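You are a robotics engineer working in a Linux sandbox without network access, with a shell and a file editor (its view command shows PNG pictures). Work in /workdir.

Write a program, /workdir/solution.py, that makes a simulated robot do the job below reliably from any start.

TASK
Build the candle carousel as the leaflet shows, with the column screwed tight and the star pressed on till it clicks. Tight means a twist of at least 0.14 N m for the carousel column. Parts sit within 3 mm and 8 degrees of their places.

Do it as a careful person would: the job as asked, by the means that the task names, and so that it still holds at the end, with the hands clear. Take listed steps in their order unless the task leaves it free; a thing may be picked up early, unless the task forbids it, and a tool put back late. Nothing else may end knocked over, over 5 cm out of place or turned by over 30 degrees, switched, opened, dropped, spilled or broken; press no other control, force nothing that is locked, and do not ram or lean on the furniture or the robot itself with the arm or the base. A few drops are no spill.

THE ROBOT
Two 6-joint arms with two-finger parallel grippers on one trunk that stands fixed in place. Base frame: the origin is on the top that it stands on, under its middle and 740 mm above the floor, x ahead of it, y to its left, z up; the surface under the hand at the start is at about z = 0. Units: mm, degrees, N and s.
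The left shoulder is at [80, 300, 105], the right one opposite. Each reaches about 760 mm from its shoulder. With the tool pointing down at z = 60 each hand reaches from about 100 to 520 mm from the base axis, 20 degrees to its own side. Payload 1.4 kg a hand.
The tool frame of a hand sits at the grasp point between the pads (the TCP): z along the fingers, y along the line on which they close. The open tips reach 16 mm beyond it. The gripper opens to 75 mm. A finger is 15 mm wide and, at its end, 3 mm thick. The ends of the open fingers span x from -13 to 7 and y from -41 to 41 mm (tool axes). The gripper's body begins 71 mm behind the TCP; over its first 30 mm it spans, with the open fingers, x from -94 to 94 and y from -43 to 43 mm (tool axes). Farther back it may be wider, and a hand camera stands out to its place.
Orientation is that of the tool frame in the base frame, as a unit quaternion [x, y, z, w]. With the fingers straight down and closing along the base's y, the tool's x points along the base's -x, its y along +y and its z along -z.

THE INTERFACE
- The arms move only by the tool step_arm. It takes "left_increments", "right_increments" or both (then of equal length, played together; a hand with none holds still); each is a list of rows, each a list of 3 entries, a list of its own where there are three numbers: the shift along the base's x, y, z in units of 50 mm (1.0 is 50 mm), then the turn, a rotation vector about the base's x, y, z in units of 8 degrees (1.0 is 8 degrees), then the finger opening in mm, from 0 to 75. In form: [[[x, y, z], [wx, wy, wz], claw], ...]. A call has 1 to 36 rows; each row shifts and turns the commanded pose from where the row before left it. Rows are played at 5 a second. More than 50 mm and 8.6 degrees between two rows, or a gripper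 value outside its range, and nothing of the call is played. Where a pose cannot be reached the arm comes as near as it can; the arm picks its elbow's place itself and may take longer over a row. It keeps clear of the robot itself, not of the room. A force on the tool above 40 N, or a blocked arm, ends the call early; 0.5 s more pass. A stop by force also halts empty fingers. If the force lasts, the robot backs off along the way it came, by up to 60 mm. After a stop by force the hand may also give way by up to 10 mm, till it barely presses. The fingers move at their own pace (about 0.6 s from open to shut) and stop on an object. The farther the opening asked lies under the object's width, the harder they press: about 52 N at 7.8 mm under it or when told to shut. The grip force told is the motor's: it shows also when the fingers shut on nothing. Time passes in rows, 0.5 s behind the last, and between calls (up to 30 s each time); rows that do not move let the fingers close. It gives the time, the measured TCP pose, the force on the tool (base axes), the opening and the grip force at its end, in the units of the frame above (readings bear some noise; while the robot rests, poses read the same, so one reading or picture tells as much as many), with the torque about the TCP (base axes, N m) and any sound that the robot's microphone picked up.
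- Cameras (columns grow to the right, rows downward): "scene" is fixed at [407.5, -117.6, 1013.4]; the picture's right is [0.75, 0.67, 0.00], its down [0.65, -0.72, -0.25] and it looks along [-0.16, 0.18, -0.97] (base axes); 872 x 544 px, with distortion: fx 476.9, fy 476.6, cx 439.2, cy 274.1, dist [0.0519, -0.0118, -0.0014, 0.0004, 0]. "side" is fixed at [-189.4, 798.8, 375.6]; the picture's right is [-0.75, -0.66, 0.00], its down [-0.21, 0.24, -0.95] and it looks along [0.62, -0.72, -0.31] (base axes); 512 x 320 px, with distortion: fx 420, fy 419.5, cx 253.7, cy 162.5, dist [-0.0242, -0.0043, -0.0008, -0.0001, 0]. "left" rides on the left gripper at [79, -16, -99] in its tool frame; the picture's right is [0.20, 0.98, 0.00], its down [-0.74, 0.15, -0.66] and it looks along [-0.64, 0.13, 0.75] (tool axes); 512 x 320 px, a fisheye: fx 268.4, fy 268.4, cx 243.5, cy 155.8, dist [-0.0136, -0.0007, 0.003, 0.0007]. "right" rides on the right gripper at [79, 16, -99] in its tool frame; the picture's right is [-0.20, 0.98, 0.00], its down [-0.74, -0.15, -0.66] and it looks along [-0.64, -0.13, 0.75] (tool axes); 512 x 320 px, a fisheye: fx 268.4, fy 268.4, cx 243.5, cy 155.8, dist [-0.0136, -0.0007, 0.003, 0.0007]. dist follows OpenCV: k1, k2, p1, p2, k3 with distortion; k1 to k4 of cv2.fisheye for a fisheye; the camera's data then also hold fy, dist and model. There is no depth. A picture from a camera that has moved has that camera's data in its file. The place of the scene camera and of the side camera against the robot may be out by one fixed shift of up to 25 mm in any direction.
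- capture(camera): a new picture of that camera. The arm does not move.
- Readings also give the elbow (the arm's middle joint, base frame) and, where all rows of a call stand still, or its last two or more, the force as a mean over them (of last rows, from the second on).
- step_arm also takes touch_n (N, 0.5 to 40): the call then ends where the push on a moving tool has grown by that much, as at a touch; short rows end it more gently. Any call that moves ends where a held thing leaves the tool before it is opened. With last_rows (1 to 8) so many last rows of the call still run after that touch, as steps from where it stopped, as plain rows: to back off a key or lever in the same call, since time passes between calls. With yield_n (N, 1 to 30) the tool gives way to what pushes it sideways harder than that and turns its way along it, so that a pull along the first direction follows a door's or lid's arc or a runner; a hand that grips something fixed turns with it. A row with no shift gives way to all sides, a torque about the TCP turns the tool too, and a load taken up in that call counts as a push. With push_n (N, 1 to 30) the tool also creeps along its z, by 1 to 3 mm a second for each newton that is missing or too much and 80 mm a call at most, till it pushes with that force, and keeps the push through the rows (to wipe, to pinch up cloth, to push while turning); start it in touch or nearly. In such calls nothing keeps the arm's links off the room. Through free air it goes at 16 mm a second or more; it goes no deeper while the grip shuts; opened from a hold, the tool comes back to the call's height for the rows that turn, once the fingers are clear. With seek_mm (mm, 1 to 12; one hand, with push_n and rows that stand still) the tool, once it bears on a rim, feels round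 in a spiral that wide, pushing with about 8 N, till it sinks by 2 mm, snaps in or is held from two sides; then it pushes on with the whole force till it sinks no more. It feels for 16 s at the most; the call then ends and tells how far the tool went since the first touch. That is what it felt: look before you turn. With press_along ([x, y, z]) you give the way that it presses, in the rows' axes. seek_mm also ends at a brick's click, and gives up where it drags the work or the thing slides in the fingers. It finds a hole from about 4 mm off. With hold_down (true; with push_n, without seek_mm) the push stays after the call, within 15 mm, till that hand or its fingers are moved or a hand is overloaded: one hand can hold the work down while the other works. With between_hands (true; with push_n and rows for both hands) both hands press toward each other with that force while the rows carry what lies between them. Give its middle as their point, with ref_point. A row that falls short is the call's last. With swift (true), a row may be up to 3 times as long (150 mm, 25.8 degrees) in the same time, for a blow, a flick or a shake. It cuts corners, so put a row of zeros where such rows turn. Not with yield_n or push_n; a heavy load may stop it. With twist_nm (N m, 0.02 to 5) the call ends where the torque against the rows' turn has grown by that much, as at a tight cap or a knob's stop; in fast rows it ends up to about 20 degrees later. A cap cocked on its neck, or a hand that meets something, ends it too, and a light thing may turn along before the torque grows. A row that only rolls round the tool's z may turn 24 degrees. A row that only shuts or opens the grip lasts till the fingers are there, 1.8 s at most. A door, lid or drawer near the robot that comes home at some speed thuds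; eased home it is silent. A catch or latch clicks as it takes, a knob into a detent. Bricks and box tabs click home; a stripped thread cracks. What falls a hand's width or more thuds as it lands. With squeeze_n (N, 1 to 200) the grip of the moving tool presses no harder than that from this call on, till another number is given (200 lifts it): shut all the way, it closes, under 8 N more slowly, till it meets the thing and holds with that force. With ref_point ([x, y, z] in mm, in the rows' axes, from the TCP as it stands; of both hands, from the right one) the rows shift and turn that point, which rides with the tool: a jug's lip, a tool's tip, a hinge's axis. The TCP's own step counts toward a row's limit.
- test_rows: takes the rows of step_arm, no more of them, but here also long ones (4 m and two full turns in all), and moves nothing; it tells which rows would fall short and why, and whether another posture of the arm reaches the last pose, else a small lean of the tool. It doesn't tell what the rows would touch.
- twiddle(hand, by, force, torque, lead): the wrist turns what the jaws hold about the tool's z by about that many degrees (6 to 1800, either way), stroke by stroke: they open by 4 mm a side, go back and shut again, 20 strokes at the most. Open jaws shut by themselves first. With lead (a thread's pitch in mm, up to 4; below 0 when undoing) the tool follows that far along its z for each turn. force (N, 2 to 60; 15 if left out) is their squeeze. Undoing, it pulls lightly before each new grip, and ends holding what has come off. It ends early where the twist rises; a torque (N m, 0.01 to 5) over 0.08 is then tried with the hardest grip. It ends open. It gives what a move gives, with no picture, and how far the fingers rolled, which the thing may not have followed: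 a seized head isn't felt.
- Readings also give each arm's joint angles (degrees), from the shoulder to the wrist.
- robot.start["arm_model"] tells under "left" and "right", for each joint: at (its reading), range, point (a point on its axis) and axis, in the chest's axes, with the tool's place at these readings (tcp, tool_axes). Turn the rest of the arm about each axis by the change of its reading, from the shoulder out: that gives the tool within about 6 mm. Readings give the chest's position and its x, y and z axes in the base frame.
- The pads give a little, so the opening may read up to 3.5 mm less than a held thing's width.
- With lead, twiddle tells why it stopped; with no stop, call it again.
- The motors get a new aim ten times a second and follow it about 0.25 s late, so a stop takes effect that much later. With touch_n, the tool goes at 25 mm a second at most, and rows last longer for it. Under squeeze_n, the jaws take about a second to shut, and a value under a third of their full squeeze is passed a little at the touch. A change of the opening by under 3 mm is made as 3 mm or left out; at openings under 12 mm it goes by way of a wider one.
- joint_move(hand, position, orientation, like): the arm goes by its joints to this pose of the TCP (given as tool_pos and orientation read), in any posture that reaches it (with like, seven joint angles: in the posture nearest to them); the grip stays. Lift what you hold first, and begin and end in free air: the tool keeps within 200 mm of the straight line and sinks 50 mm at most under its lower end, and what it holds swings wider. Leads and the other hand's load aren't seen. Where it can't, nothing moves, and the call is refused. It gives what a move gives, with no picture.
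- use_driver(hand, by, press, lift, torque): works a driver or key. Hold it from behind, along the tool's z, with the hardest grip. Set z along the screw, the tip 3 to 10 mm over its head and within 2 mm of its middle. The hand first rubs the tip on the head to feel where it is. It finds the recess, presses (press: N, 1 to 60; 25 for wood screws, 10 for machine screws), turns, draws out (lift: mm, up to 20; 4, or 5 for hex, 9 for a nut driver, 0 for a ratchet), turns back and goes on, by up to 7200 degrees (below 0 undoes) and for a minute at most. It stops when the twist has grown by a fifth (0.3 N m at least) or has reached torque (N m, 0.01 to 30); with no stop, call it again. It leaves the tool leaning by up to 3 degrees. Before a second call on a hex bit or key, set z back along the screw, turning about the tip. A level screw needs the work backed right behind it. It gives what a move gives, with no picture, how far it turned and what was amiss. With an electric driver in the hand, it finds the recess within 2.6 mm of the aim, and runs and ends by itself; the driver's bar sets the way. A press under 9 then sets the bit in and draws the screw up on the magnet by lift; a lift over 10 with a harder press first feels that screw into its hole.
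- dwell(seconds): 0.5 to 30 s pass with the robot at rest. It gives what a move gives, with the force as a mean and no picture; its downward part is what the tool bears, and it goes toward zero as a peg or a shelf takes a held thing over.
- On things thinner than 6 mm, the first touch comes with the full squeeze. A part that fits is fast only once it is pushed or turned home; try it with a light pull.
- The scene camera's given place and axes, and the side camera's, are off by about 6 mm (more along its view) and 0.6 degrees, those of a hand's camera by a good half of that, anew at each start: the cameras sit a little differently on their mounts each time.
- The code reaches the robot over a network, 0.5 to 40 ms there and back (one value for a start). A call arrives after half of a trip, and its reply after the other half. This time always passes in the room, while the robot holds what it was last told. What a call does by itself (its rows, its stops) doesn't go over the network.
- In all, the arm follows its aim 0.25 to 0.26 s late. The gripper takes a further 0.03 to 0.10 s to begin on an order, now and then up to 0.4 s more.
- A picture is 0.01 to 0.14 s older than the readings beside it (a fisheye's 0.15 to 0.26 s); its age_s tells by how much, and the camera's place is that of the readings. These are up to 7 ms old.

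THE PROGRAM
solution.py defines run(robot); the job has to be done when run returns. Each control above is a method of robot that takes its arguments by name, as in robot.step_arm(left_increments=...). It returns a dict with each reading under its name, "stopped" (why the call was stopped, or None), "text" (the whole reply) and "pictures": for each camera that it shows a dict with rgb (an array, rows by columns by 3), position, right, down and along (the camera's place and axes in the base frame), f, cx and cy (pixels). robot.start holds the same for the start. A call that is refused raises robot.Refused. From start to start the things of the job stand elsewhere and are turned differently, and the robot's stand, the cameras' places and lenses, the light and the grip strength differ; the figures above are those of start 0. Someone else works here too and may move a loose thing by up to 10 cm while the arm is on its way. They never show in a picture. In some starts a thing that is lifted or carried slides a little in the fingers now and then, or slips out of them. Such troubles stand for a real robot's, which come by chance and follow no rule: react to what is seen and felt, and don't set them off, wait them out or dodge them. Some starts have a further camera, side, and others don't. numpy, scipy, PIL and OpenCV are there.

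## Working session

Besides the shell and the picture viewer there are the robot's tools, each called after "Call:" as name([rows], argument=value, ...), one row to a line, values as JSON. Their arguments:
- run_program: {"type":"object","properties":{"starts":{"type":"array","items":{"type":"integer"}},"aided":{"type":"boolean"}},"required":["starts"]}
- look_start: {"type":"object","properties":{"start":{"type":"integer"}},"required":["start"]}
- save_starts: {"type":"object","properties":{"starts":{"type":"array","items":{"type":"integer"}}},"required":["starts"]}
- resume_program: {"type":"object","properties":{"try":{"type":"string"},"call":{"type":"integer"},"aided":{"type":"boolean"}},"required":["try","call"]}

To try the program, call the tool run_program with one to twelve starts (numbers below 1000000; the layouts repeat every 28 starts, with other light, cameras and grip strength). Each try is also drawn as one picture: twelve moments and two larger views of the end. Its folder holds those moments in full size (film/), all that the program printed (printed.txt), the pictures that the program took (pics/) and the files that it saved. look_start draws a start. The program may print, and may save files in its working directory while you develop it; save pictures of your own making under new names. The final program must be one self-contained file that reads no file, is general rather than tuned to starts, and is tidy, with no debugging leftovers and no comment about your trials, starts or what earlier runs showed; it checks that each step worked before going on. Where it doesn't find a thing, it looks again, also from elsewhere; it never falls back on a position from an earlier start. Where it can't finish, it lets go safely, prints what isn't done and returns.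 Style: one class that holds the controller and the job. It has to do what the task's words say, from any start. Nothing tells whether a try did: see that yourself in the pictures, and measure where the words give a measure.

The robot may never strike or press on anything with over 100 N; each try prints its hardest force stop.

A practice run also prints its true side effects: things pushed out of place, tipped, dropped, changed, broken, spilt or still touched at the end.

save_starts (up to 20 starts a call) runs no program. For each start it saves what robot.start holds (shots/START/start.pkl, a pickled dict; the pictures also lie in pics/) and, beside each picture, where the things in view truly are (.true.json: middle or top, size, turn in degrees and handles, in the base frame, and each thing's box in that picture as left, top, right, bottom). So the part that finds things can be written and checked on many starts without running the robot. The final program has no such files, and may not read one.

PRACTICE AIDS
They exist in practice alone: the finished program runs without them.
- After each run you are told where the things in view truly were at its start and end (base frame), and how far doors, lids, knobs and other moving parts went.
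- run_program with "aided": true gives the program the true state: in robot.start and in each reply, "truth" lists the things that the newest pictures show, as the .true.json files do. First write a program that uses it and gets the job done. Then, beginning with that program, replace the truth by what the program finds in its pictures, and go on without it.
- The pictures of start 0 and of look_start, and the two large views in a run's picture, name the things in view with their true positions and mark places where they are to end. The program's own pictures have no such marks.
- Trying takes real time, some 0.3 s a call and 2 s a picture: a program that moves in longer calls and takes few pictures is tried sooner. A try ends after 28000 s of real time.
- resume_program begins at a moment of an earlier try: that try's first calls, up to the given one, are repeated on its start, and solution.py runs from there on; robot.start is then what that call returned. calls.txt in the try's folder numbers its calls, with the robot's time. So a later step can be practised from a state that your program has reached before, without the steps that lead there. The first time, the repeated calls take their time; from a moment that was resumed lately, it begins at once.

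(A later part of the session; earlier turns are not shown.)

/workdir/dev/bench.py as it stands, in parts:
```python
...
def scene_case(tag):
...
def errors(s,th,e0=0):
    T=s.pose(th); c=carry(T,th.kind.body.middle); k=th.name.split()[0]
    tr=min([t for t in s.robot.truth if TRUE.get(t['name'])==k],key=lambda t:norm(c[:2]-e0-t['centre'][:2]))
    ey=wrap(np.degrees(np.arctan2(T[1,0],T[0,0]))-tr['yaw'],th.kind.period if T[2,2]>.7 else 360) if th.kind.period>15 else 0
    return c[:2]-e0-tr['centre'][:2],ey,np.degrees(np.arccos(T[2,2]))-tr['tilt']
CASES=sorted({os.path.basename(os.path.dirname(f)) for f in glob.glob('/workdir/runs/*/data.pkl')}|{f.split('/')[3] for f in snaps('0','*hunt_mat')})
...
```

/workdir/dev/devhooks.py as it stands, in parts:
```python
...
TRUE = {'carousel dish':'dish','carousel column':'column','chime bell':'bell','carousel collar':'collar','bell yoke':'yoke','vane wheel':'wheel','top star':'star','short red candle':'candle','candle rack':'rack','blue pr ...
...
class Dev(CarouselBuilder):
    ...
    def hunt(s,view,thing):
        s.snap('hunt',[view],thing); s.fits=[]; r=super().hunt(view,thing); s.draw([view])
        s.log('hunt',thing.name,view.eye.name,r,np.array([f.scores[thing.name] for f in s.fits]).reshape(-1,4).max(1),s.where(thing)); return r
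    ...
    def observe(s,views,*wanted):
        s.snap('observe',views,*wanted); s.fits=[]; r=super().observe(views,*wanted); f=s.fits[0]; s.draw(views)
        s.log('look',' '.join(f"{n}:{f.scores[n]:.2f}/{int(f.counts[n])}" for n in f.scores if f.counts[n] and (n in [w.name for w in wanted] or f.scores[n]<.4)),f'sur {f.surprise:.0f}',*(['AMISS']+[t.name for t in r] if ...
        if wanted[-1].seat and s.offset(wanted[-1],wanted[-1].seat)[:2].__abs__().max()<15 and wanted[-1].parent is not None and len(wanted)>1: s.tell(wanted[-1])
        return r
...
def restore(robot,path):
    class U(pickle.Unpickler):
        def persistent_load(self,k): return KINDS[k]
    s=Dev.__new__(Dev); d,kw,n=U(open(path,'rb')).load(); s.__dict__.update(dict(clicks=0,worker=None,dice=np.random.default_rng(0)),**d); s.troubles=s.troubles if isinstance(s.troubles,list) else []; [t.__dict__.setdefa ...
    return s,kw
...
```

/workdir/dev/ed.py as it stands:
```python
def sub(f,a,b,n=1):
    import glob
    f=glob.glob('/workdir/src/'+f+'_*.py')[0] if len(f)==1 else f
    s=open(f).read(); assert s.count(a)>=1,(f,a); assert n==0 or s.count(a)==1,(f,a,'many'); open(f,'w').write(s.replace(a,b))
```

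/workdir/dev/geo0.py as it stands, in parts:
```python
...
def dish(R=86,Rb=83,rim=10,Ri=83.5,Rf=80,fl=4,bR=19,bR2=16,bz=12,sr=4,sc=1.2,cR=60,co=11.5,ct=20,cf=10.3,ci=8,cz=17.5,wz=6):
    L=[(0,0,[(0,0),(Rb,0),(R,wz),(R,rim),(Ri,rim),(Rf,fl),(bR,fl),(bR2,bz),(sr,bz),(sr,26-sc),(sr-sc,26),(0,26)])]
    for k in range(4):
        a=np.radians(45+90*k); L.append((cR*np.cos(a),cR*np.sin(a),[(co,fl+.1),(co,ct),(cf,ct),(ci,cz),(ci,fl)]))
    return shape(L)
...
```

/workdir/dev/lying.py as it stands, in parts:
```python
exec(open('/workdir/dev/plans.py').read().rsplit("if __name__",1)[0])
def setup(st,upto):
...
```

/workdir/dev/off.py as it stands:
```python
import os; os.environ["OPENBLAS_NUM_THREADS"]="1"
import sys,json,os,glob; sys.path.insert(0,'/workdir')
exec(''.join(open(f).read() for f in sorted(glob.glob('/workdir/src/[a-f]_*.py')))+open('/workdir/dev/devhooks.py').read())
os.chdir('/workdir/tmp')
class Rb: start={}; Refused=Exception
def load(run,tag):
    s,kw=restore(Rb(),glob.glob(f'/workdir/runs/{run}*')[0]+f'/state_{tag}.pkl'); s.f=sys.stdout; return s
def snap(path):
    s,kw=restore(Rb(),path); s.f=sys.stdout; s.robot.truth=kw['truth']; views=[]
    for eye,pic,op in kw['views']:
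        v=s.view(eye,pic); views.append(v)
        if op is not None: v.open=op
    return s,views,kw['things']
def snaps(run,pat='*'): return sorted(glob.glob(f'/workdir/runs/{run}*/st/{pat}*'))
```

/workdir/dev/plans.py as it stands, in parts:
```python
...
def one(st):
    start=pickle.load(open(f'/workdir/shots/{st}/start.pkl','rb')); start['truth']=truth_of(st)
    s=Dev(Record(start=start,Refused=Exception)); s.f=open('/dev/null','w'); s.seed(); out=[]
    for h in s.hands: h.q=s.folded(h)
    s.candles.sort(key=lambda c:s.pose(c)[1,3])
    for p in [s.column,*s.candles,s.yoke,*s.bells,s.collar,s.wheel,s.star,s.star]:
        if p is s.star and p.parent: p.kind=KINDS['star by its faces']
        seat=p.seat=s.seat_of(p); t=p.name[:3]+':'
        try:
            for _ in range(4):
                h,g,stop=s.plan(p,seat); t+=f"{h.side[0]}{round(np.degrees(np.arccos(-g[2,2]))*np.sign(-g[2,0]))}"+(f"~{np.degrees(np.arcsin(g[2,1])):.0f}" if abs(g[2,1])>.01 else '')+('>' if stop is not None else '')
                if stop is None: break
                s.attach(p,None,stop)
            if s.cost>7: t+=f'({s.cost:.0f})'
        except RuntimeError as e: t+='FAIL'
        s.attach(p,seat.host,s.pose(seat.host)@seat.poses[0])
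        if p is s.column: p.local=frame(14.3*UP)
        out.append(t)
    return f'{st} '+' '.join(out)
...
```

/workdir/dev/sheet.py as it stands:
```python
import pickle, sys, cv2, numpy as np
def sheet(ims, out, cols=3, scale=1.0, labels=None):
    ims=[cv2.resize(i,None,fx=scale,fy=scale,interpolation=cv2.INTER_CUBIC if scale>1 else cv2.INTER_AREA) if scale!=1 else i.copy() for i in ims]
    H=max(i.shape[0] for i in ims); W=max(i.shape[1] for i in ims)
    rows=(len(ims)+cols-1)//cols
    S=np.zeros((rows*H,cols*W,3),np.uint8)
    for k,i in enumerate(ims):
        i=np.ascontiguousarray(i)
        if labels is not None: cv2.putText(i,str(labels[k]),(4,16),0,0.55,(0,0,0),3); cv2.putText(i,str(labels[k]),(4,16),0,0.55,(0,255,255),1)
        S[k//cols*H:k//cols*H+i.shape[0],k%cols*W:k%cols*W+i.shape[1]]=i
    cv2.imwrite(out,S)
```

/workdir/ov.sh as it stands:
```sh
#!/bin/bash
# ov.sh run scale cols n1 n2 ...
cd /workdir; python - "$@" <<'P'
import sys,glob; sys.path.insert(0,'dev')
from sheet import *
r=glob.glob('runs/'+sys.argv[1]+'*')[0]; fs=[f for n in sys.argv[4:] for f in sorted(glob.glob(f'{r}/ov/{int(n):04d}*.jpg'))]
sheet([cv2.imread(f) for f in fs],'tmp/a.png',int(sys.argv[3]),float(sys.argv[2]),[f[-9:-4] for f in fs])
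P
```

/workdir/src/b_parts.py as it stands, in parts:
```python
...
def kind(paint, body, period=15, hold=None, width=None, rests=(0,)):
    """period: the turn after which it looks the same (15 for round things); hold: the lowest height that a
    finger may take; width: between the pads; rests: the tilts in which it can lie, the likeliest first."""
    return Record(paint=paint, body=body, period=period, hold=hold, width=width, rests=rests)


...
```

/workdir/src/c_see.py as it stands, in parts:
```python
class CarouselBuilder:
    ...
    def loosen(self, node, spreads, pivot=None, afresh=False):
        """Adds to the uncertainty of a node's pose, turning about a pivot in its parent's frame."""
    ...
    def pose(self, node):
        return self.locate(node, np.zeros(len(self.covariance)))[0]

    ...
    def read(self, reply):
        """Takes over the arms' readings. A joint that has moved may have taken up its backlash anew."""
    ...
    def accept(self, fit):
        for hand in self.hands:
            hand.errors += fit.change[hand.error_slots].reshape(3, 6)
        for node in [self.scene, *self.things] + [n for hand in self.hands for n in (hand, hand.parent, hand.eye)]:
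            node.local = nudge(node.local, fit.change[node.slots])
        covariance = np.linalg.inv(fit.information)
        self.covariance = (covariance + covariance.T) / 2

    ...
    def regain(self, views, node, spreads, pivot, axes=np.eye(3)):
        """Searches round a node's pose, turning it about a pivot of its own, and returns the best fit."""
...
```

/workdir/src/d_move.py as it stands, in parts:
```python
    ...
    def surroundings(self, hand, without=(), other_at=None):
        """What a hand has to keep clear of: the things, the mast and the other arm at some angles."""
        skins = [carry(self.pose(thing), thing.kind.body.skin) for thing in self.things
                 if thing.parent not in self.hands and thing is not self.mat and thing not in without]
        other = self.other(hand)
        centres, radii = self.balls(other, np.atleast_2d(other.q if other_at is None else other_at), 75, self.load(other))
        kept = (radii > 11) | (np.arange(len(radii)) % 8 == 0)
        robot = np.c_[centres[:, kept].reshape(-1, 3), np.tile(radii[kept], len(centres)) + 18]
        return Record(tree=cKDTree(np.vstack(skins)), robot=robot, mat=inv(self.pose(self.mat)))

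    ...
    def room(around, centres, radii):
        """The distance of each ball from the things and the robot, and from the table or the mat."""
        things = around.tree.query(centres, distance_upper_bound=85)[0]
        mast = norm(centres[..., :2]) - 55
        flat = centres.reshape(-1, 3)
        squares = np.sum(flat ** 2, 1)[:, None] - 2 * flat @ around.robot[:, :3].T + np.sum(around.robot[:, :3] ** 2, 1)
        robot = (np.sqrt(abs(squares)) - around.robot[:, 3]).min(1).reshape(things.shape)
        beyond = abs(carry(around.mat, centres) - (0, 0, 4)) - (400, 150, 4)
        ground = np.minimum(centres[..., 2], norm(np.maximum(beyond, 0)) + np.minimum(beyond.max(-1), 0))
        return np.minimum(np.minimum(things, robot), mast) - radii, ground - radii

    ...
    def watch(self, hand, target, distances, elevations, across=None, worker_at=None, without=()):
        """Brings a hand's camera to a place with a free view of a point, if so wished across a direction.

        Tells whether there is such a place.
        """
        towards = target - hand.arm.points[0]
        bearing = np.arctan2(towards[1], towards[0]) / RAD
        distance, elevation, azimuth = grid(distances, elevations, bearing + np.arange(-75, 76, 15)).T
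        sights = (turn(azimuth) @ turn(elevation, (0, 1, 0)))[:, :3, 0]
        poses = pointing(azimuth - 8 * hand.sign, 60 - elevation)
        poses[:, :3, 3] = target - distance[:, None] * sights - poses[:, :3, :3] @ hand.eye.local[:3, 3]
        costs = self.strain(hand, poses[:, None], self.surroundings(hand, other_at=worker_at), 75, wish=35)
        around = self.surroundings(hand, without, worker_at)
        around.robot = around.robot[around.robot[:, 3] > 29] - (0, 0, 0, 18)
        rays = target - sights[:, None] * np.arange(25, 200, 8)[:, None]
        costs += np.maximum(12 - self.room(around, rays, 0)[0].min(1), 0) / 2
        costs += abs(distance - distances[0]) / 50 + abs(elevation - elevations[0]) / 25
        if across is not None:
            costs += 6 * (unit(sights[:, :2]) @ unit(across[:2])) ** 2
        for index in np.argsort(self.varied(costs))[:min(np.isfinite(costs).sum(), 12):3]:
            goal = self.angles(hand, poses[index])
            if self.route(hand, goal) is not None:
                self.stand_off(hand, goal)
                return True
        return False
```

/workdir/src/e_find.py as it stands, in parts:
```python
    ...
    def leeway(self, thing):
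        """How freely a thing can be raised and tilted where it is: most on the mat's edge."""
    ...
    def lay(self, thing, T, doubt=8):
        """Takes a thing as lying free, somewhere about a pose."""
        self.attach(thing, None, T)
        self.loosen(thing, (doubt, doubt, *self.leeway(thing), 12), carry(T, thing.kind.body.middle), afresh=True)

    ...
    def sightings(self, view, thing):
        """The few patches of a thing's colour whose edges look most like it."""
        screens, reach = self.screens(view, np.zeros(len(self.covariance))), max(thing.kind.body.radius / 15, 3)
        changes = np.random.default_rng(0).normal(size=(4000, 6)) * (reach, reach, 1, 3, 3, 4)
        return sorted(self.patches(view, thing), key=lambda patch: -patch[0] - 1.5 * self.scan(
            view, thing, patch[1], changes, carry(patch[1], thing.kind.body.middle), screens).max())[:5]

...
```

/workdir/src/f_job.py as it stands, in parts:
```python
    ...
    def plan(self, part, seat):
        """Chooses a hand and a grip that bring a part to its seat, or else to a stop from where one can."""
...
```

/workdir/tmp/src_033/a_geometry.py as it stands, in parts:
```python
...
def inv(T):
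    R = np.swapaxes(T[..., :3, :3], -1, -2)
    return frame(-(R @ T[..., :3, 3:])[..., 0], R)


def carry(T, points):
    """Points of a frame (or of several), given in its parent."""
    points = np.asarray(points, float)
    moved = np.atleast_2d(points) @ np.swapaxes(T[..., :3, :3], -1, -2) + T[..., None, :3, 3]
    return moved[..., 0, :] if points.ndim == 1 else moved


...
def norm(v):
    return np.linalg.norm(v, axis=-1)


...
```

View /workdir/tmp/a.png

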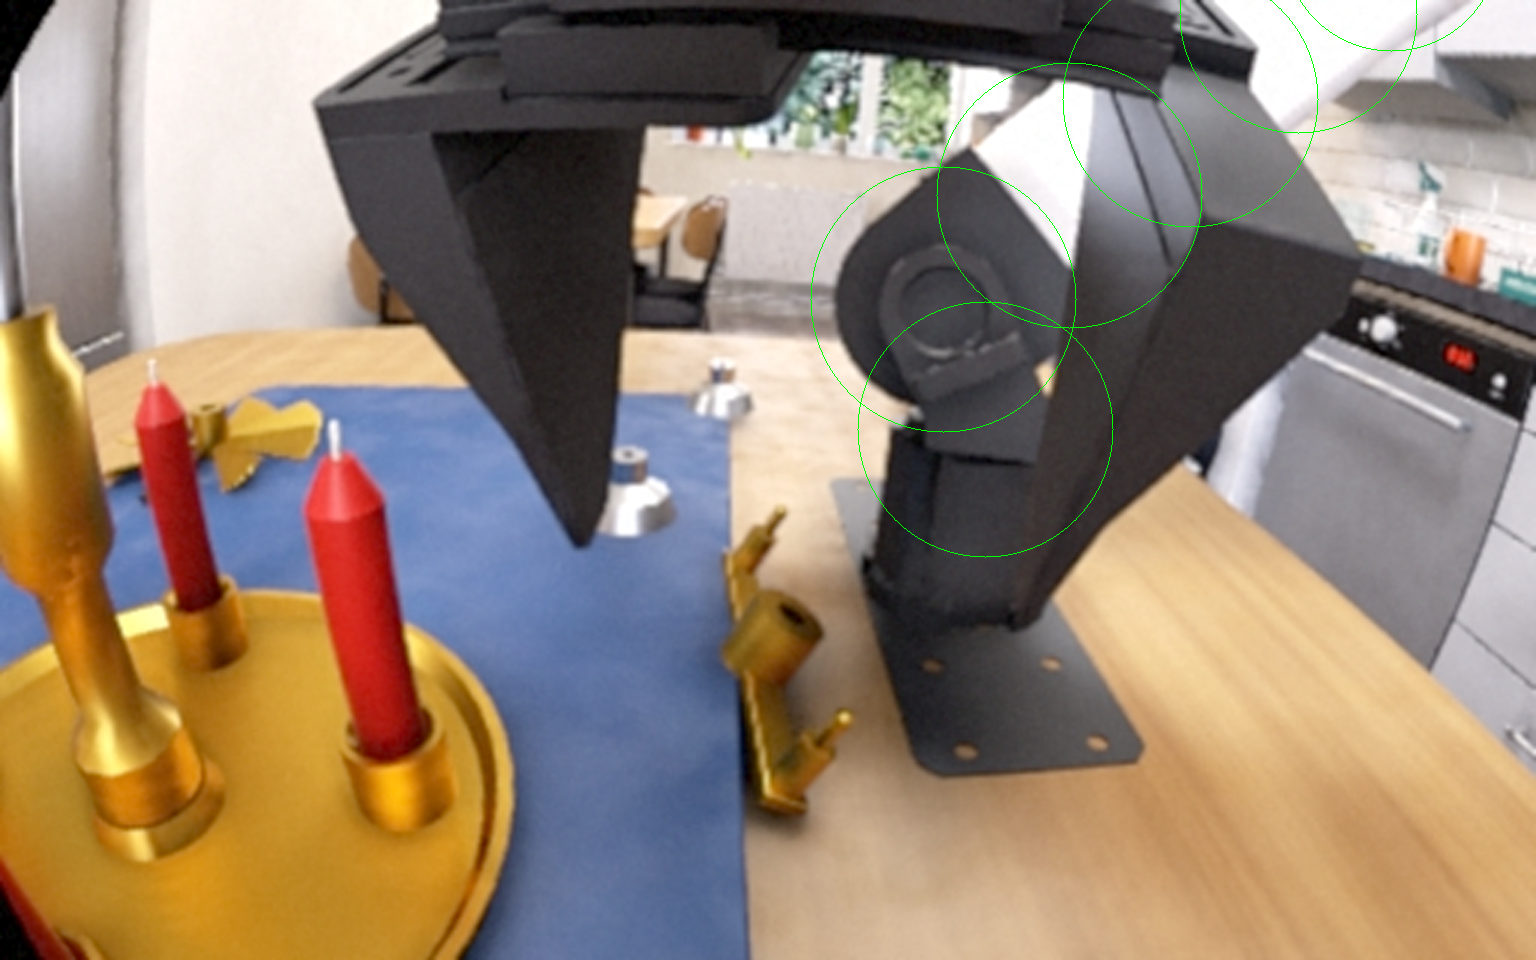

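```bash
cd /workdir && python - <<'E'
exec(open('dev/ed.py').read())
sub('d',"""np.tile(radii[kept], len(centres)) + 18]
        return Record(tree=cKDTree(np.vstack(skins)), robot=robot, mat=inv(self.pose(self.mat)))""","""np.tile(radii[kept], len(centres))]
        return Record(tree=cKDTree(np.vstack(skins)), robot=robot, margin=9 if self.troubles else 18,
                      mat=inv(self.pose(self.mat)))""")
sub('d',".min(1).reshape(things.shape)",".min(1).reshape(things.shape) - around.margin")
sub('d',"around.robot = around.robot[around.robot[:, 3] > 29] - (0, 0, 0, 18)","around.robot, around.margin = around.robot[around.robot[:, 3] > 11], 0")
sub('dev/plans.py',"""        try:
            for _ in range(4):
                h,g,stop=s.plan(p,seat);""","""        try:
            s.troubles=[]
            for _ in range(4):
                try: h,g,stop=s.plan(p,seat)
                except RuntimeError: s.troubles=[None]; t+='!'; h,g,stop=s.plan(p,seat)
               """)
E
python dev/plans.py 3 25; cut -c1-200 runs/033_start25/log.txt | head -90
```

```text
3 col:l58 can:r42 can:l20 can:r35 can:l28 yok:!l55~-28>l35 bel:r20 bel:r20 col:r42 whe:r35 sta:l82 sta:r50
25 col:r50 can:r58 can:l10 can:l10 can:l35 yok:l35 bel:l42 bel:l35 col:l42 whe:l42 sta:l-90>l82 sta:r50
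   0     0  > survey
   6     1   eye left [0.84 0.84] [1.12 0.09 2.09]
  12     1   eye right [0.9  0.93] [ 0.92 -0.44  0.44]
  12     1   > overview
  21     5   hunt mat scene True [0.63 0.61 0.61 0.6  0.62] [278. 159.   7.] yaw 89 tilt 0
  21     9   hunt dish scene True [0.72 0.72 0.71 0.57 0.71] [278. 159.  21.] yaw 89 tilt 0 TRUE ([290.0, 150.0, 21.0], -90.0, 0)
  21    12   hunt leaflet scene True [0.81 0.81 0.81 0.82 0.81] [506. 359. 132.] yaw -91 tilt 0
  21    15   hunt rack scene True [0.76 0.76 0.76 0.61 0.56] [203. 407.  18.] yaw 90 tilt 0 TRUE ([220.0, 400.0, 18.0], -90.0, 0)
  21    17   hunt wheel scene True [0.83 0.83 0.84 0.83 0.83] [ 417. -163.   12.] yaw 8 tilt 1 TRUE ([434.0, -167.0, 20.0], -128.0, 0)
  21    18   hunt star scene True [0.44 0.41 0.37 0.5  0.44] [126.  -3.   7.] yaw -66 tilt 99 TRUE ([305.0, 532.0, 15.0], -83.0, 100)
  21    19   hunt collar scene True [0.76 0.5  0.54 0.51 0.62] [363. 487.  19.] yaw 0 tilt 0 TRUE ([381.0, 483.0, 19.0], -73.0, 0)
  21    24   hunt bell scene True [0.67 0.61 0.55 0.59 0.67] [ 243. -220.   20.] yaw 0 tilt 0 TRUE ([263.0, -224.0, 20.0], 89.0, 0)
  21    28   hunt bell 2 scene True [0.65 0.55 0.61 0.55 0.54] [ 127. -222.   20.] yaw -0 tilt 4 TRUE ([147.0, -226.0, 20.0], 93.0, 0)
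  21    30   hunt yoke scene False [0.4  0.4  0.35 0.43 0.42] [    0.     0. -8986.] yaw 0 tilt 0 TRUE ([153.0, -6.0, 23.0], -169.0, 0)
  21    31   hunt column scene True [0.63 0.36 0.63 0.33 0.35] [358.   8.  97.] yaw 0 tilt 0 TRUE ([380.0, 5.0, 97.0], -90.0, 0)
  23    32   recover dish True [0.29 0.29 0.3  0.16] 558 moved [ 2.3 -5.3  0. ] [ 0.1 -0.  -2.3]
  23    32   look dish:0.31/561 star:0.18/8 sur 5 AMISS dish
  26    32   recover dish True [0.44 0.43 0.52 0.13] 463 moved [-2.5 -3.5 -0. ] [-0.  -0.   3.6]
  26    32   look dish:0.56/457 bell:0.21/40 sur 6
  26    32   > find column
  29    32    look mat:0.71/258 dish:0.32/606 star:0.22/62 sur 3
  29    34    hunt column left True [0.4  0.39 0.48 0.48 0.38] [385.   6.  97.] yaw 0 tilt 0 TRUE ([380.0, 5.0, 97.0], -90.0, 0)
  29    34   > calibrate_arm left hand
  31    34    look dish:0.32/829 rack:0.07/279 candle:0.32/66 candle 2:0.13/59 star:0.22/83 sur 6 AMISS dish
  31    34    recover dish True [0.34 0.33 0.28 0.31] 817 moved [-1.9 -2.7 -0.1] [ 0.3 -0.1  1.1]
  33    35    look dish:0.26/969 mat:0.37/342 rack:0.10/246 candle:0.14/54 candle 2:0.35/35 sur 7 AMISS dish
  33    35    recover dish True [0.55 0.55 0.55 0.31] 950 moved [ 5.2 -0.1 -0.1] [0.1 0.1 0.2]
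  35    35    look dish:0.22/856 mat:0.24/365 candle:0.06/45 star:0.12/73 sur 2 AMISS dish
  35    36    recover dish True [0.41 0.36 0.39 0.23] 834 moved [-6.3 -1.7 -0.1] [0.1 0.4 0.2]
  37    36    look dish:0.35/892 rack:0.11/144 candle:0.32/61 candle 2:0.23/6 star:0.35/53 sur 8 AMISS dish
  37    37    recover dish True [0.39 0.39 0.39 0.4 ] 895 moved [ 0.2 -0.5 -0.2] [ 0.3 -0.   0.1]
  37    37   > calibrate_arm right hand
  40    37    look dish:0.19/791 wheel:0.06/6 column:0.17/276 sur 10 AMISS dish
  40    37    recover dish True [0.6  0.61 0.61 0.22] 773 moved [9.1 3.3 0.2] [ 0.  -0.1  0.3]
  42    38    look dish:0.70/1016 column:0.04/37 sur 5
  44    38    look dish:0.40/905 candle 2:0.20/12 column:0.24/204 sur 9
  46    38    look dish:0.63/894 column:0.16/261 sur 2
  46    38   > find yoke
  46    38    > overview
  56    41    hunt yoke scene False [0.3  0.32 0.66 0.28 0.34] [    0.     0. -8986.] yaw 0 tilt 0 TRUE ([153.0, -6.0, 23.0], -169.0, 0)
  59    43    look mat:0.72/75 sur 2
  59    43    hunt yoke right False [] [    0.     0. -8986.] yaw 0 tilt 0 TRUE ([153.0, -6.0, 23.0], -169.0, 0)
  61    43    look  sur 0 AMISS mat
  61    43    hunt yoke right False [0.25] [    0.     0. -8986.] yaw 0 tilt 0 TRUE ([153.0, -6.0, 23.0], -169.0, 0)
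  63    43    look mat:0.70/70 sur 0
  63    43    hunt yoke right False [] [    0.     0. -8986.] yaw 0 tilt 0 TRUE ([153.0, -6.0, 23.0], -169.0, 0)
  65    43    look mat:0.92/203 star:0.23/124 sur 4
  65    45    hunt yoke right False [0.34 0.41 0.53 0.47 0.27] [    0.     0. -8986.] yaw 0 tilt 0 TRUE ([153.0, -6.0, 23.0], -169.0, 0)
  67    46    look mat:0.89/207 star:0.23/85 sur 4
  67    48    hunt yoke right False [0.18 0.09 0.39 0.09 0.1 ] [    0.     0. -8986.] yaw 0 tilt 0 TRUE ([153.0, -6.0, 23.0], -169.0, 0)
  69    49    look mat:0.89/194 sur 11
  69    50    hunt yoke right False [0.3  0.29 0.61 0.31 0.32] [    0.     0. -8986.] yaw 0 tilt 0 TRUE ([153.0, -6.0, 23.0], -169.0, 0)
  71    51    look mat:0.79/52 sur 6
  71    51    hunt yoke right False [0. 0. 0.] [    0.     0. -8986.] yaw 0 tilt 0 TRUE ([153.0, -6.0, 23.0], -169.0, 0)
  74    52    look mat:0.86/454 candle 2:0.27/29 sur 9
  74    55    hunt yoke right False [0.59 0.56 0.18 0.27 0.29] [    0.     0. -8986.] yaw 0 tilt 0 TRUE ([153.0, -6.0, 23.0], -169.0, 0)
  77    56    look mat:0.16/266 dish:0.18/671 wheel:0.10/258 column:0.22/262 sur 6 AMISS mat
  77    58    hunt yoke left False [0.27 0.31 0.27 0.35 0.21] [    0.     0. -8986.] yaw 0 tilt 0 TRUE ([153.0, -6.0, 23.0], -169.0, 0)
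  80    58    look mat:0.83/119 sur 6
  80    61    hunt yoke right False [0.38 0.13 0.26 0.4  0.33] [    0.     0. -8986.] yaw 0 tilt 0 TRUE ([153.0, -6.0, 23.0], -169.0, 0)
  83    61    look mat:0.58/242 dish:0.19/720 column:0.36/108 sur 9
  83    63    hunt yoke left False [0.71 0.63 0.72 0.45 0.32] [    0.     0. -8986.] yaw 0 tilt 0 TRUE ([153.0, -6.0, 23.0], -169.0, 0)
  86    63    look mat:0.76/42 sur 1
  86    65    hunt yoke right False [0.39 0.39 0.29 0.41 0.42] [    0.     0. -8986.] yaw 0 tilt 0 TRUE ([153.0, -6.0, 23.0], -169.0, 0)
  89    65    look mat:0.69/249 rack:0.21/9 collar:0.21/48 sur 7
  89    67    hunt yoke left False [0.2  0.24 0.25 0.2  0.34] [    0.     0. -8986.] yaw 0 tilt 0 TRUE ([153.0, -6.0, 23.0], -169.0, 0)
  92    67    look  sur 0 AMISS mat
  92    68    hunt yoke right False [0.08 0.09 0.11 0.08 0.27] [    0.     0. -8986.] yaw 0 tilt 0 TRUE ([153.0, -6.0, 23.0], -169.0, 0)
  95    68    look mat:0.50/165 rack:0.18/447 candle:0.27/70 candle 2:0.28/72 candle 3:0.01/39 candle 4:0.33/72 sur 2
  95    69    hunt yoke left False [0.2  0.22 0.17 0.19 0.23] [    0.     0. -8986.] yaw 0 tilt 0 TRUE ([153.0, -6.0, 23.0], -169.0, 0)
  98    70    look  sur 0 AMISS mat
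  98    71    hunt yoke right False [0.4  0.37 0.38 0.41 0.24] [    0.     0. -8986.] yaw 0 tilt 0 TRUE ([153.0, -6.0, 23.0], -169.0, 0)
 101    72    look mat:0.52/160 collar:0.11/62 sur 5
 101    73    hunt yoke left False [0.15 0.16 0.13 0.22 0.17] [    0.     0. -8986.] yaw 0 tilt 0 TRUE ([153.0, -6.0, 23.0], -169.0, 0)
 101    73    !! RuntimeError("the yoke can't be found") 
 101    73  > back_off
 102    73  > back_off
 102    73  END [('candle', 'is not mounted'), ('candle 2', 'is not mounted'), ('candle 3', 'is not mounted'), ('candle 4', 'is not mounted'), ('wheel', 'is not mounted'), ('star', 'is not mounted'), 
```

```bash
cd /workdir && ls runs/033_start25/ov | head -8; ./ov.sh 033_start25 1 1 21; sed -n 30,50p dev/bench.py | cut -c1-250; cat dev/hbench.py | cut -c1-250
```

```text
0006l.jpg
0012r.jpg
0021s.jpg
0023l.jpg
0026r.jpg
0029l.jpg
0031l.jpg
0033l.jpg
        if not ok:
            cam=s.pose(s.scene); tr=[t for t in s.robot.truth if TRUE.get(t['name'])==k.split()[0]]
            hid=any(not sample(v.open,project(v.picture,carry(inv(cam),np.array(t['centre'])+np.r_[e0+np.zeros(2),0])),False) for t in tr)
            out.append(f'({k} hidden)' if hid and k not in('mat','leaflet') else f'{k} MISSED'); continue
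        e,ey,et=errors(s,th,e0)
        if k=='mat': e0=e
        if norm(e)>(45 if k=='mat' else 24) or abs(ey)>8 or abs(et)>12: out.append(f'{k} WRONG(e{norm(e):.0f} y{ey:.0f} t{et:.0f})')
    return ' '.join([tag,*out,f'{time.time()-t0:.0f}s'])
if __name__=='__main__':
    from multiprocessing import Pool
    cv2.setNumThreads(1)
    with Pool(2) as p:
        for r in p.imap(one,[c for c in CASES if not sys.argv[1:] or any(a in c for a in sys.argv[1:])]): print(r,flush=True)
exec(open('/workdir/dev/bench.py').read().split("if __name__")[0])
def hone(path):
    t0=time.time(); s,(v,),(th,)=snap(path); s.f=open('/dev/null','w'); v.n=0
    if v.eye.name=='scene': return None
    st=int(path.split('start')[1].split('/')[0]); T=s.robot.truth or truth_of(st); s.robot.truth=T
    k=th.name.split()[0]; out=[]
    dish=[t for t in T if TRUE.get(t['name'])=='dish']
    last=carry(s.pose(th),th.kind.body.middle); before=(th.parent,th.local,s.covariance.copy())
    for rating,P in s.sightings(v,th):
        s.lay(th,P,40); reach=max(th.kind.body.radius/15,3)
        fit=s.regain([v],th,(reach,reach,*s.leeway(th),5),th.kind.body.middle)
        Q=s.locate(th,fit.change)[0]; c=carry(Q,th.kind.body.middle); tilt=np.degrees(np.arccos(Q[2,2]))
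        tr=[t for t in T if TRUE.get(t['name'])==k]
        ok=any(norm(c[:2]-t['centre'][:2])<(60 if k=='leaflet' else 30) and abs(tilt-t['tilt'])<30 for t in tr)
        out.append(f"{'*' if ok else ''}{rating:.2f}+{fit.scores[th.name]:.2f}/{int(fit.counts[th.name])}{'L' if abs(np.degrees(np.arccos(P[2,2]))-th.kind.rests[0])>5 else ''}{'e' if norm(c-last)<20 else ''}")
    return f"{path.split('/')[3][4:]} {os.path.basename(path)[:-4].replace('hunt_','')} "+' '.join(out)
if __name__=='__main__':
    from multiprocessing import Pool
    cv2.setNumThreads(1)
    with Pool(2) as p:
        for r in p.imap(hone,[c for c in snaps('0','*hunt_*') if all(a in c for a in sys.argv[1:])]):
            if r: print(r,flush=True)
```

View /workdir/tmp/a.png

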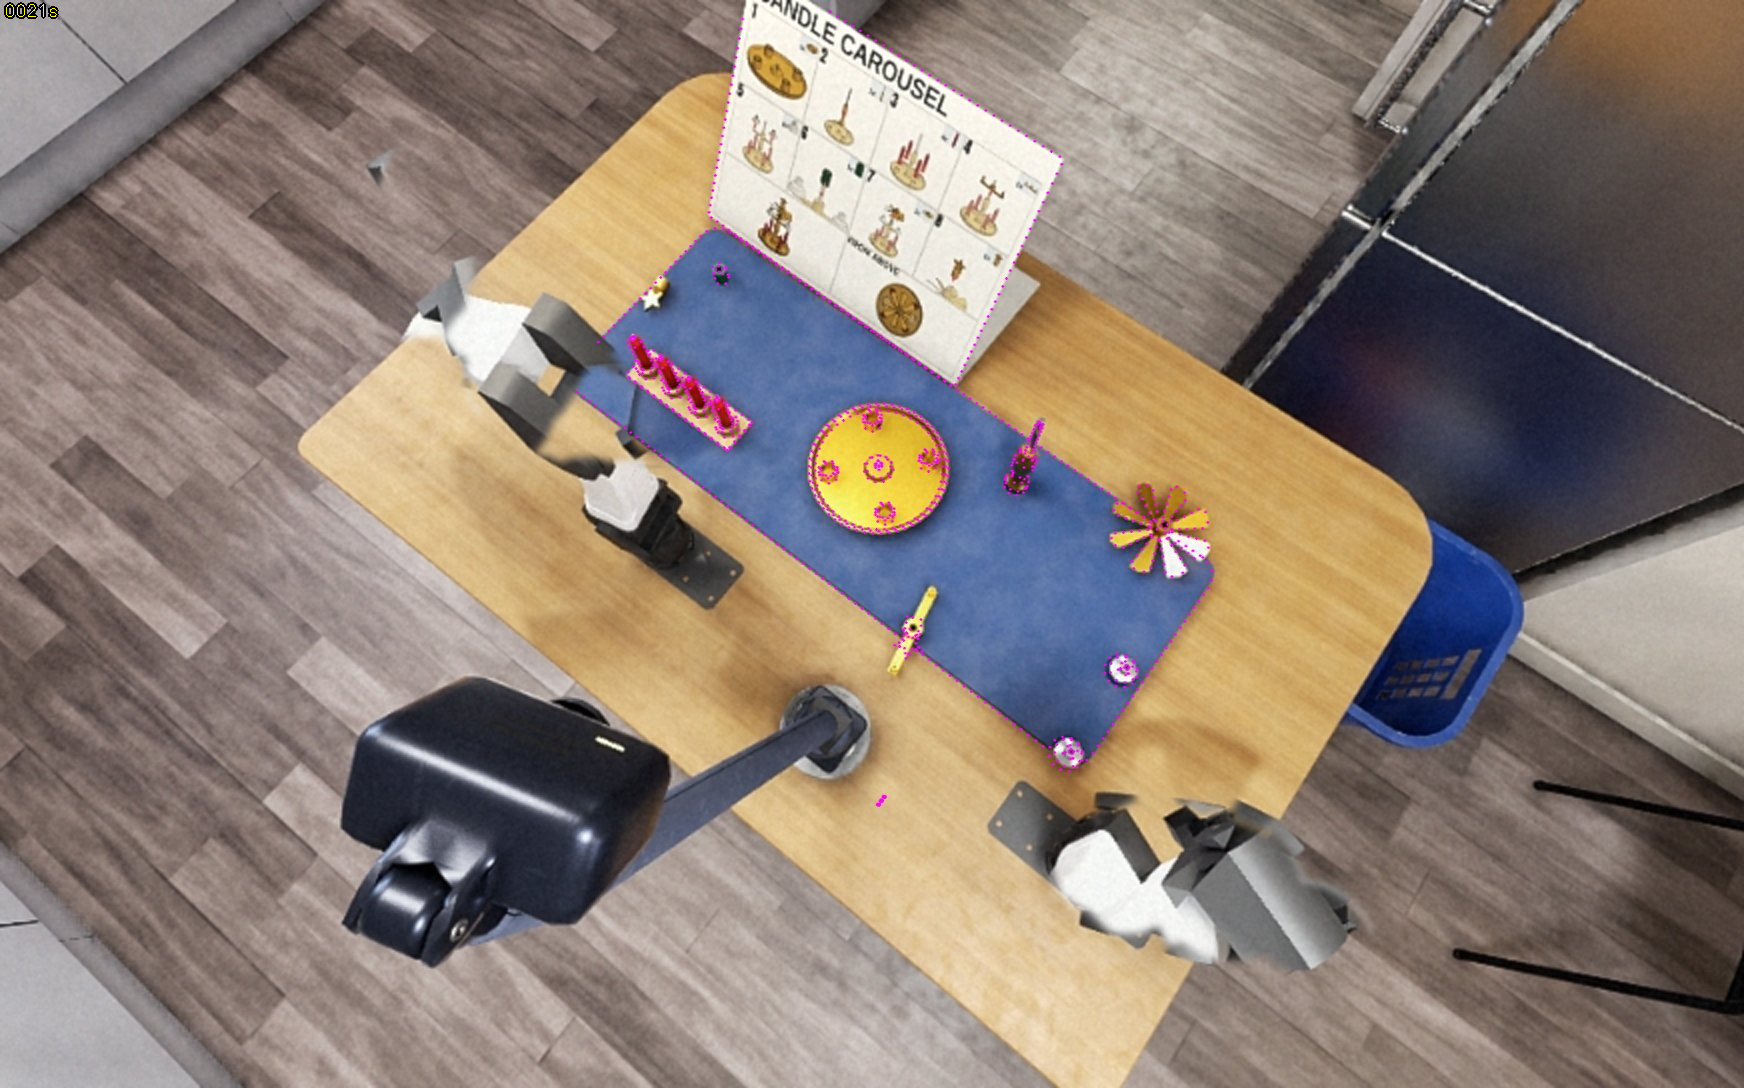

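```bash
cd /workdir && cat > tmp/r1.py <<'E'
exec(open('/workdir/dev/bench.py').read().split("def one")[0])
def one(tag):
    s,v=scene_case(tag); out=[tag[4:]]
    for th in (s.mat,s.dish,s.leaflet,s.rack,s.wheel): s.hunt(v,th)
    e0=errors(s,s.mat)[0]
    for thing in (s.yoke,s.column,s.star):
        before=(thing.parent,thing.local,s.covariance.copy()); f={}
        for rating,T in s.sightings(v,thing):
            s.lay(thing,T,40); reach=max(thing.kind.body.radius/15,3)
            fit=s.regain([v],thing,(reach,reach,*s.leeway(thing),5),thing.kind.body.middle); sc=fit.scores[thing.name]
            if sc>.3 and fit.counts[thing.name]>min(thing.kind.body.radius,70):
                c=carry(T,thing.kind.body.middle); tr=min([t for t in s.robot.truth if TRUE.get(t['name']) not in(None,'mat')],key=lambda t:norm(c[:2]-e0-t['centre'][:2]))
                d=norm(c[:2]-e0-tr['centre'][:2]); k=TRUE[tr['name']] if d<70 else '-'
                if k==thing.name: k='OK' if d<14 else 'off'
                f[k]=max(f.get(k,(0,0)),(rating+1.5*sc,sc))
        thing.parent,thing.local,s.covariance=before
        out.append(thing.name[:3]+'['+' '.join(f'{k[:3]} {a:.2f}/{b:.2f}' for k,(a,b) in f.items() if a>1.15 or k=='OK')+']')
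    return ' '.join(out)
if __name__=='__main__':
    from multiprocessing import Pool
    cv2.setNumThreads(1); print(len(CASES))
    with Pool(2) as p:
        for r in p.imap(one,CASES): print(r,flush=True)
E
timeout 570 python tmp/r1.py
```

```text
30
start31 yok[OK 1.90/0.74 col 1.42/0.48] col[OK 1.66/0.72 off 1.58/0.72 yok 1.34/0.55] sta[OK 2.02/0.71 col 1.48/0.37 yok 1.52/0.48]
start37 yok[OK 1.65/0.74 col 1.32/0.42] col[OK 1.51/0.60 off 1.42/0.60] sta[OK 2.05/0.74 col 1.51/0.40]
start39 yok[OK 1.44/0.68] col[OK 1.93/0.74 off 1.77/0.75] sta[OK 2.24/0.83 col 1.69/0.53]
start28 yok[OK 2.09/0.79 off 1.22/0.33] col[sta 1.55/0.48 OK 1.59/0.70] sta[OK 2.13/0.78 yok 1.67/0.52 col 1.47/0.35]
start36 yok[OK 2.00/0.76 off 1.77/0.76] col[OK 1.54/0.67 off 1.46/0.66] sta[OK 2.14/0.79 yok 1.62/0.48 col 1.47/0.37]
start41 yok[OK 1.91/0.68 off 1.66/0.69] col[OK 1.97/0.74 bel 1.26/0.58] sta[OK 2.09/0.81 off 1.71/0.60 col 1.71/0.60]
start47 yok[OK 1.82/0.65 off 1.61/0.65] col[sta 1.39/0.34 off 1.74/0.66 OK 1.63/0.66] sta[OK 2.02/0.71 col 1.64/0.48]
start49 yok[OK 1.68/0.72 off 1.30/0.59] col[off 1.84/0.73 OK 1.81/0.74 sta 1.34/0.38] sta[OK 2.17/0.80 col 1.56/0.39]
start53 yok[OK 1.85/0.73 off 1.62/0.73] col[OK 1.80/0.67] sta[OK 2.07/0.75 col 1.66/0.62]
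start59 yok[OK 1.73/0.62 col 1.32/0.45 off 1.56/0.62] col[OK 1.57/0.63 off 1.46/0.62 yok 1.57/0.66] sta[OK 2.06/0.71 col 1.43/0.37]multiprocessing.pool.RemoteTraceback: 
"""
Traceback (most recent call last):
  File "/workdir/tmp/r1.py", line 3, in one
    s,v=scene_case(tag); out=[tag[4:]]
        ~~~~~~~~~~^^^^^
  File "<string>", line 16, in scene_case
  File "<string>", line 9, in snap
  File "<string>", line 1936, in restore
AttributeError: 'Dev' object has no attribute 'troubles'
"""

The above exception was the direct cause of the following exception:

Traceback (most recent call last):
  File "/workdir/tmp/r1.py", line 23, in <module>
    for r in p.imap(one,CASES): print(r,flush=True)
             ~~~~~~^^^^^^^^^^^
AttributeError: 'Dev' object has no attribute 'troubles'
```

```bash
cd /workdir && sed -i "s/s.troubles=s.troubles if isinstance(s.troubles,list) else \[\];/s.troubles=s.troubles if isinstance(d.get('troubles'),list) else [];/" dev/devhooks.py && sed -i 's/p.imap(one,CASES)/p.imap(one,CASES[10:])/' tmp/r1.py && timeout 570 python tmp/r1.py
```

```text
30
start28 yok[OK 1.87/0.80 col 1.36/0.46] col[sta 1.54/0.48 OK 1.56/0.68] sta[OK 2.13/0.79 col 1.47/0.40]
start29 yok[OK 2.01/0.79 col 1.28/0.37] col[OK 1.56/0.67 off 1.47/0.67] sta[OK 1.88/0.70 col 1.55/0.42 yok 1.60/0.48]
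start30 yok[OK 1.93/0.68 off 1.77/0.67] col[OK 1.89/0.74] sta[OK 1.90/0.70 off 1.74/0.64 yok 1.37/0.38 col 1.77/0.63]
start32 yok[OK 2.07/0.77 off 1.75/0.77] col[OK 1.79/0.72 off 1.83/0.71] sta[OK 2.25/0.86 col 1.65/0.45 yok 1.49/0.42]
start35 yok[OK 2.09/0.74 off 1.77/0.75] col[yok 1.35/0.37] sta[OK 2.19/0.83 yok 1.49/0.48 col 1.63/0.47]
start39 yok[OK 1.44/0.55] col[OK 1.93/0.75 off 1.58/0.74] sta[OK 2.25/0.83 col 1.69/0.52]
start46 yok[OK 2.03/0.71 off 1.72/0.72] col[OK 1.62/0.68 off 1.53/0.68] sta[OK 2.17/0.81 yok 1.34/0.30]
start49 yok[OK 1.76/0.76] col[off 1.82/0.72 OK 1.75/0.72 sta 1.34/0.38] sta[OK 2.14/0.77 col 1.55/0.41]
start32 yok[OK 2.06/0.77 off 1.28/0.54] col[off 1.83/0.71 OK 1.77/0.72] sta[OK 2.26/0.86 col 1.65/0.45 yok 1.52/0.42]
start9 yok[- 1.40/0.40] col[off 1.70/0.70 OK 1.63/0.70 sta 1.23/0.38] sta[OK 2.21/0.83 col 1.53/0.42]
start0 yok[OK 1.81/0.70 off 1.51/0.70] col[OK 1.90/0.76 yok 1.22/0.37] sta[OK 2.05/0.73 yok 1.34/0.50 col 1.63/0.53]
start11 yok[OK 1.56/0.55] col[OK 2.05/0.81 off 1.45/0.80] sta[OK 2.17/0.82 col 1.76/0.65]
start24 yok[OK 1.83/0.66] col[OK 1.86/0.69 bel 1.44/0.59 yok 1.41/0.51] sta[OK 1.94/0.75 col 1.63/0.45 yok 1.46/0.50]
start9 yok[- 1.40/0.40] col[off 1.70/0.70 sta 1.21/0.37 OK 1.62/0.70] sta[OK 2.20/0.82 col 1.54/0.43]
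start22 yok[OK 1.75/0.55 off 1.46/0.55] col[OK 1.81/0.67 yok 1.43/0.40] sta[yok 1.39/0.45 col 1.62/0.47 OK 2.06/0.74]
start24 yok[OK 1.85/0.66] col[OK 1.80/0.65 bel 1.45/0.60 yok 1.46/0.55] sta[OK 1.94/0.75 col 1.62/0.45 yok 1.49/0.52]
start25 yok[OK 1.97/0.71 col 1.32/0.42] col[yok 1.64/0.70] sta[yok 1.58/0.50]
start3 yok[OK 1.63/0.56 col 1.30/0.42 off 1.42/0.56] col[yok 1.60/0.67 OK 1.42/0.55] sta[OK 2.08/0.74 col 1.41/0.34]
start5 yok[OK 2.04/0.75 off 1.70/0.75] col[OK 1.93/0.79 yok 1.25/0.40 off 1.67/0.78] sta[OK 2.06/0.75 yok 1.44/0.40 col 1.73/0.61]
start9 yok[- 1.40/0.41] col[OK 1.65/0.70 sta 1.23/0.37 off 1.67/0.70] sta[OK 2.18/0.82 col 1.60/0.47]
```

```bash
cd /workdir && cat > tmp/r2.py <<'E'
exec(open('/workdir/dev/off.py').read())
def one(run):
    out=[run]
    for p in snaps(run,'*recover_dish')[:2]:
        s,views,_=snap(p)
        if s.robot.n>32: continue
        h=views[0].eye.parent; cov=s.covariance.copy()
        pivot=carry(inv(s.pose(s.dish)),s.pose(h.eye)[:3,3])
        s.loosen(s.dish,(4,4,*s.leeway(s.dish)/3,3))
        old=s.regain(views,s.dish,(22,22,*s.leeway(s.dish),8),s.dish.kind.body.middle)
        new=s.regain(views,s.dish,(12,12,6,3,3,3),pivot)
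        s.accept(new); s.f=open('/dev/null','w'); s.observe(views,s.dish); f=s.fits[0]
        out.append(f"{h.side[0]} old {old.scores['dish']:.2f} new {new.scores['dish']:.2f} sur {new.surprise:.0f} then {f.scores['dish']:.2f} mat {f.scores['mat']:.2f} err {h.errors[0].round(1)}")
    return ' | '.join(out)
if __name__=='__main__':
    from multiprocessing import Pool
    with Pool(2) as p:
        for r in p.imap(one,[os.path.basename(r) for r in sorted(glob.glob('/workdir/runs/0[23][2356]_*')) if os.path.exists(r+'/st')]): print(r,flush=True)
E
timeout 500 python tmp/r2.py
```

```text
025_start28
025_start29
025_start30
025_start32 | l old 0.58 new 0.56 sur 2 then 0.58 mat 0.56 err [-1.1 -0.7  0.1  0.7 -1.5  2.7] | r old 0.69 new 0.69 sur 0 then 0.69 mat 0.80 err [ 0.6 -0.3 -0.1  0.6 -0.6  0.5]
025_start35
025_start39
025_start46 | l old 0.41 new 0.61 sur 4 then 0.62 mat 0.85 err [ 2.  -0.4 -0.5 -1.   1.9 -1.3] | r old 0.65 new 0.65 sur 1 then 0.64 mat 0.87 err [-0.1 -1.1  0.3  1.5 -0.7  0.8]
025_start49
026_start32 | l old 0.57 new 0.55 sur 6 then 0.58 mat 0.53 err [-1.2 -2.1  0.5  2.1 -1.4  2.5] | r old 0.66 new 0.66 sur 1 then 0.66 mat 0.83 err [ 1.3  0.2 -0.2  0.1 -0.9  0.9]
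026_start9 | l old 0.54 new 0.55 sur 1 then 0.55 mat 0.79 err [ 0.9  0.2  0.5  0.9 -0.5 -0.5] | r old 0.56 new 0.55 sur 1 then 0.56 mat 0.83 err [-0.5 -0.9  0.6  0.4 -1.3  1.3]
032_start0 | l old 0.65 new 0.64 sur 0 then 0.64 mat 0.88 err [-0.6 -0.4  0.1 -0.4 -0.7  1.4] | r old 0.62 new 0.62 sur 0 then 0.61 mat 0.79 err [ 0.1 -0.1  0.  -0.6 -0.9  0.5]
032_start11 | l old 0.60 new 0.60 sur 3 then 0.60 mat 0.87 err [-0.4 -1.3  0.7  1.6  0.4  1.2] | r old 0.61 new 0.62 sur 1 then 0.62 mat 0.92 err [ 1.   0.5  0.1  0.6  0.8 -0.8]
032_start24 | l old 0.40 new 0.42 sur 2 then 0.48 mat 0.88 err [ 0.9 -2.4  0.4 -0.   1.2 -0.6] | r old 0.63 new 0.63 sur 1 then 0.61 mat 0.93 err [ 0.8 -0.2  0.2 -0.2  0.5  0.2]
032_start9 | l old 0.54 new 0.55 sur 1 then 0.54 mat 0.79 err [ 0.9  0.3  0.4  0.9 -0.6 -0.5] | r old 0.58 new 0.57 sur 1 then 0.57 mat 0.81 err [-0.4 -0.8  0.5  0.6 -1.3  1.2]
033_start22 | l old 0.66 new 0.65 sur 1 then 0.65 mat 0.85 err [-0.3 -0.1  0.2  0.9  0.6 -0.9] | r old 0.39 new 0.61 sur 2 then 0.60 mat 0.74 err [-0.5  0.8  0.8  2.7 -0.8 -0.3]
033_start24 | l old 0.40 new 0.42 sur 2 then 0.43 mat 0.86 err [ 0.9 -2.2  0.3 -0.   1.2 -0.7] | r old 0.66 new 0.65 sur 2 then 0.64 mat 0.93 err [ 0.8 -0.2  0.2 -0.2  0.5  0.3]
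033_start25 | l old 0.30 new 0.49 sur 3 then 0.50 mat 0.80 err [ 0.1 -2.7  0.1 -0.1 -0.6  1. ] | r old 0.52 new 0.57 sur 3 then 0.58 mat 0.44 err [ 0.9 -1.5 -0.9 -1.5 -1.3  2.6]
033_start3 | l old 0.53 new 0.53 sur 3 then 0.54 mat 0.81 err [ 1.2 -1.7  0.5  0.9  0.4 -1.2] | r old 0.55 new 0.55 sur 4 then 0.58 mat 0.75 err [ 2.5  1.5 -1.1  0.2  0.8 -1.6]
033_start5 | l old 0.53 new 0.53 sur 4 then 0.53 mat 0.73 err [ 1.5 -1.5  0.2  0.4 -0.2  0.2] | r old 0.57 new 0.58 sur 2 then 0.58 mat 0.83 err [ 1.9 -0.4 -0.5 -0.6 -1.6  0.3]
033_start9 | l old 0.55 new 0.55 sur 1 then 0.55 mat 0.80 err [ 1.   0.2  0.4  0.9 -0.5 -0.5] | r old 0.60 new 0.59 sur 1 then 0.59 mat 0.80 err [-0.3 -0.9  0.6  0.5 -1.3  1.2]
```

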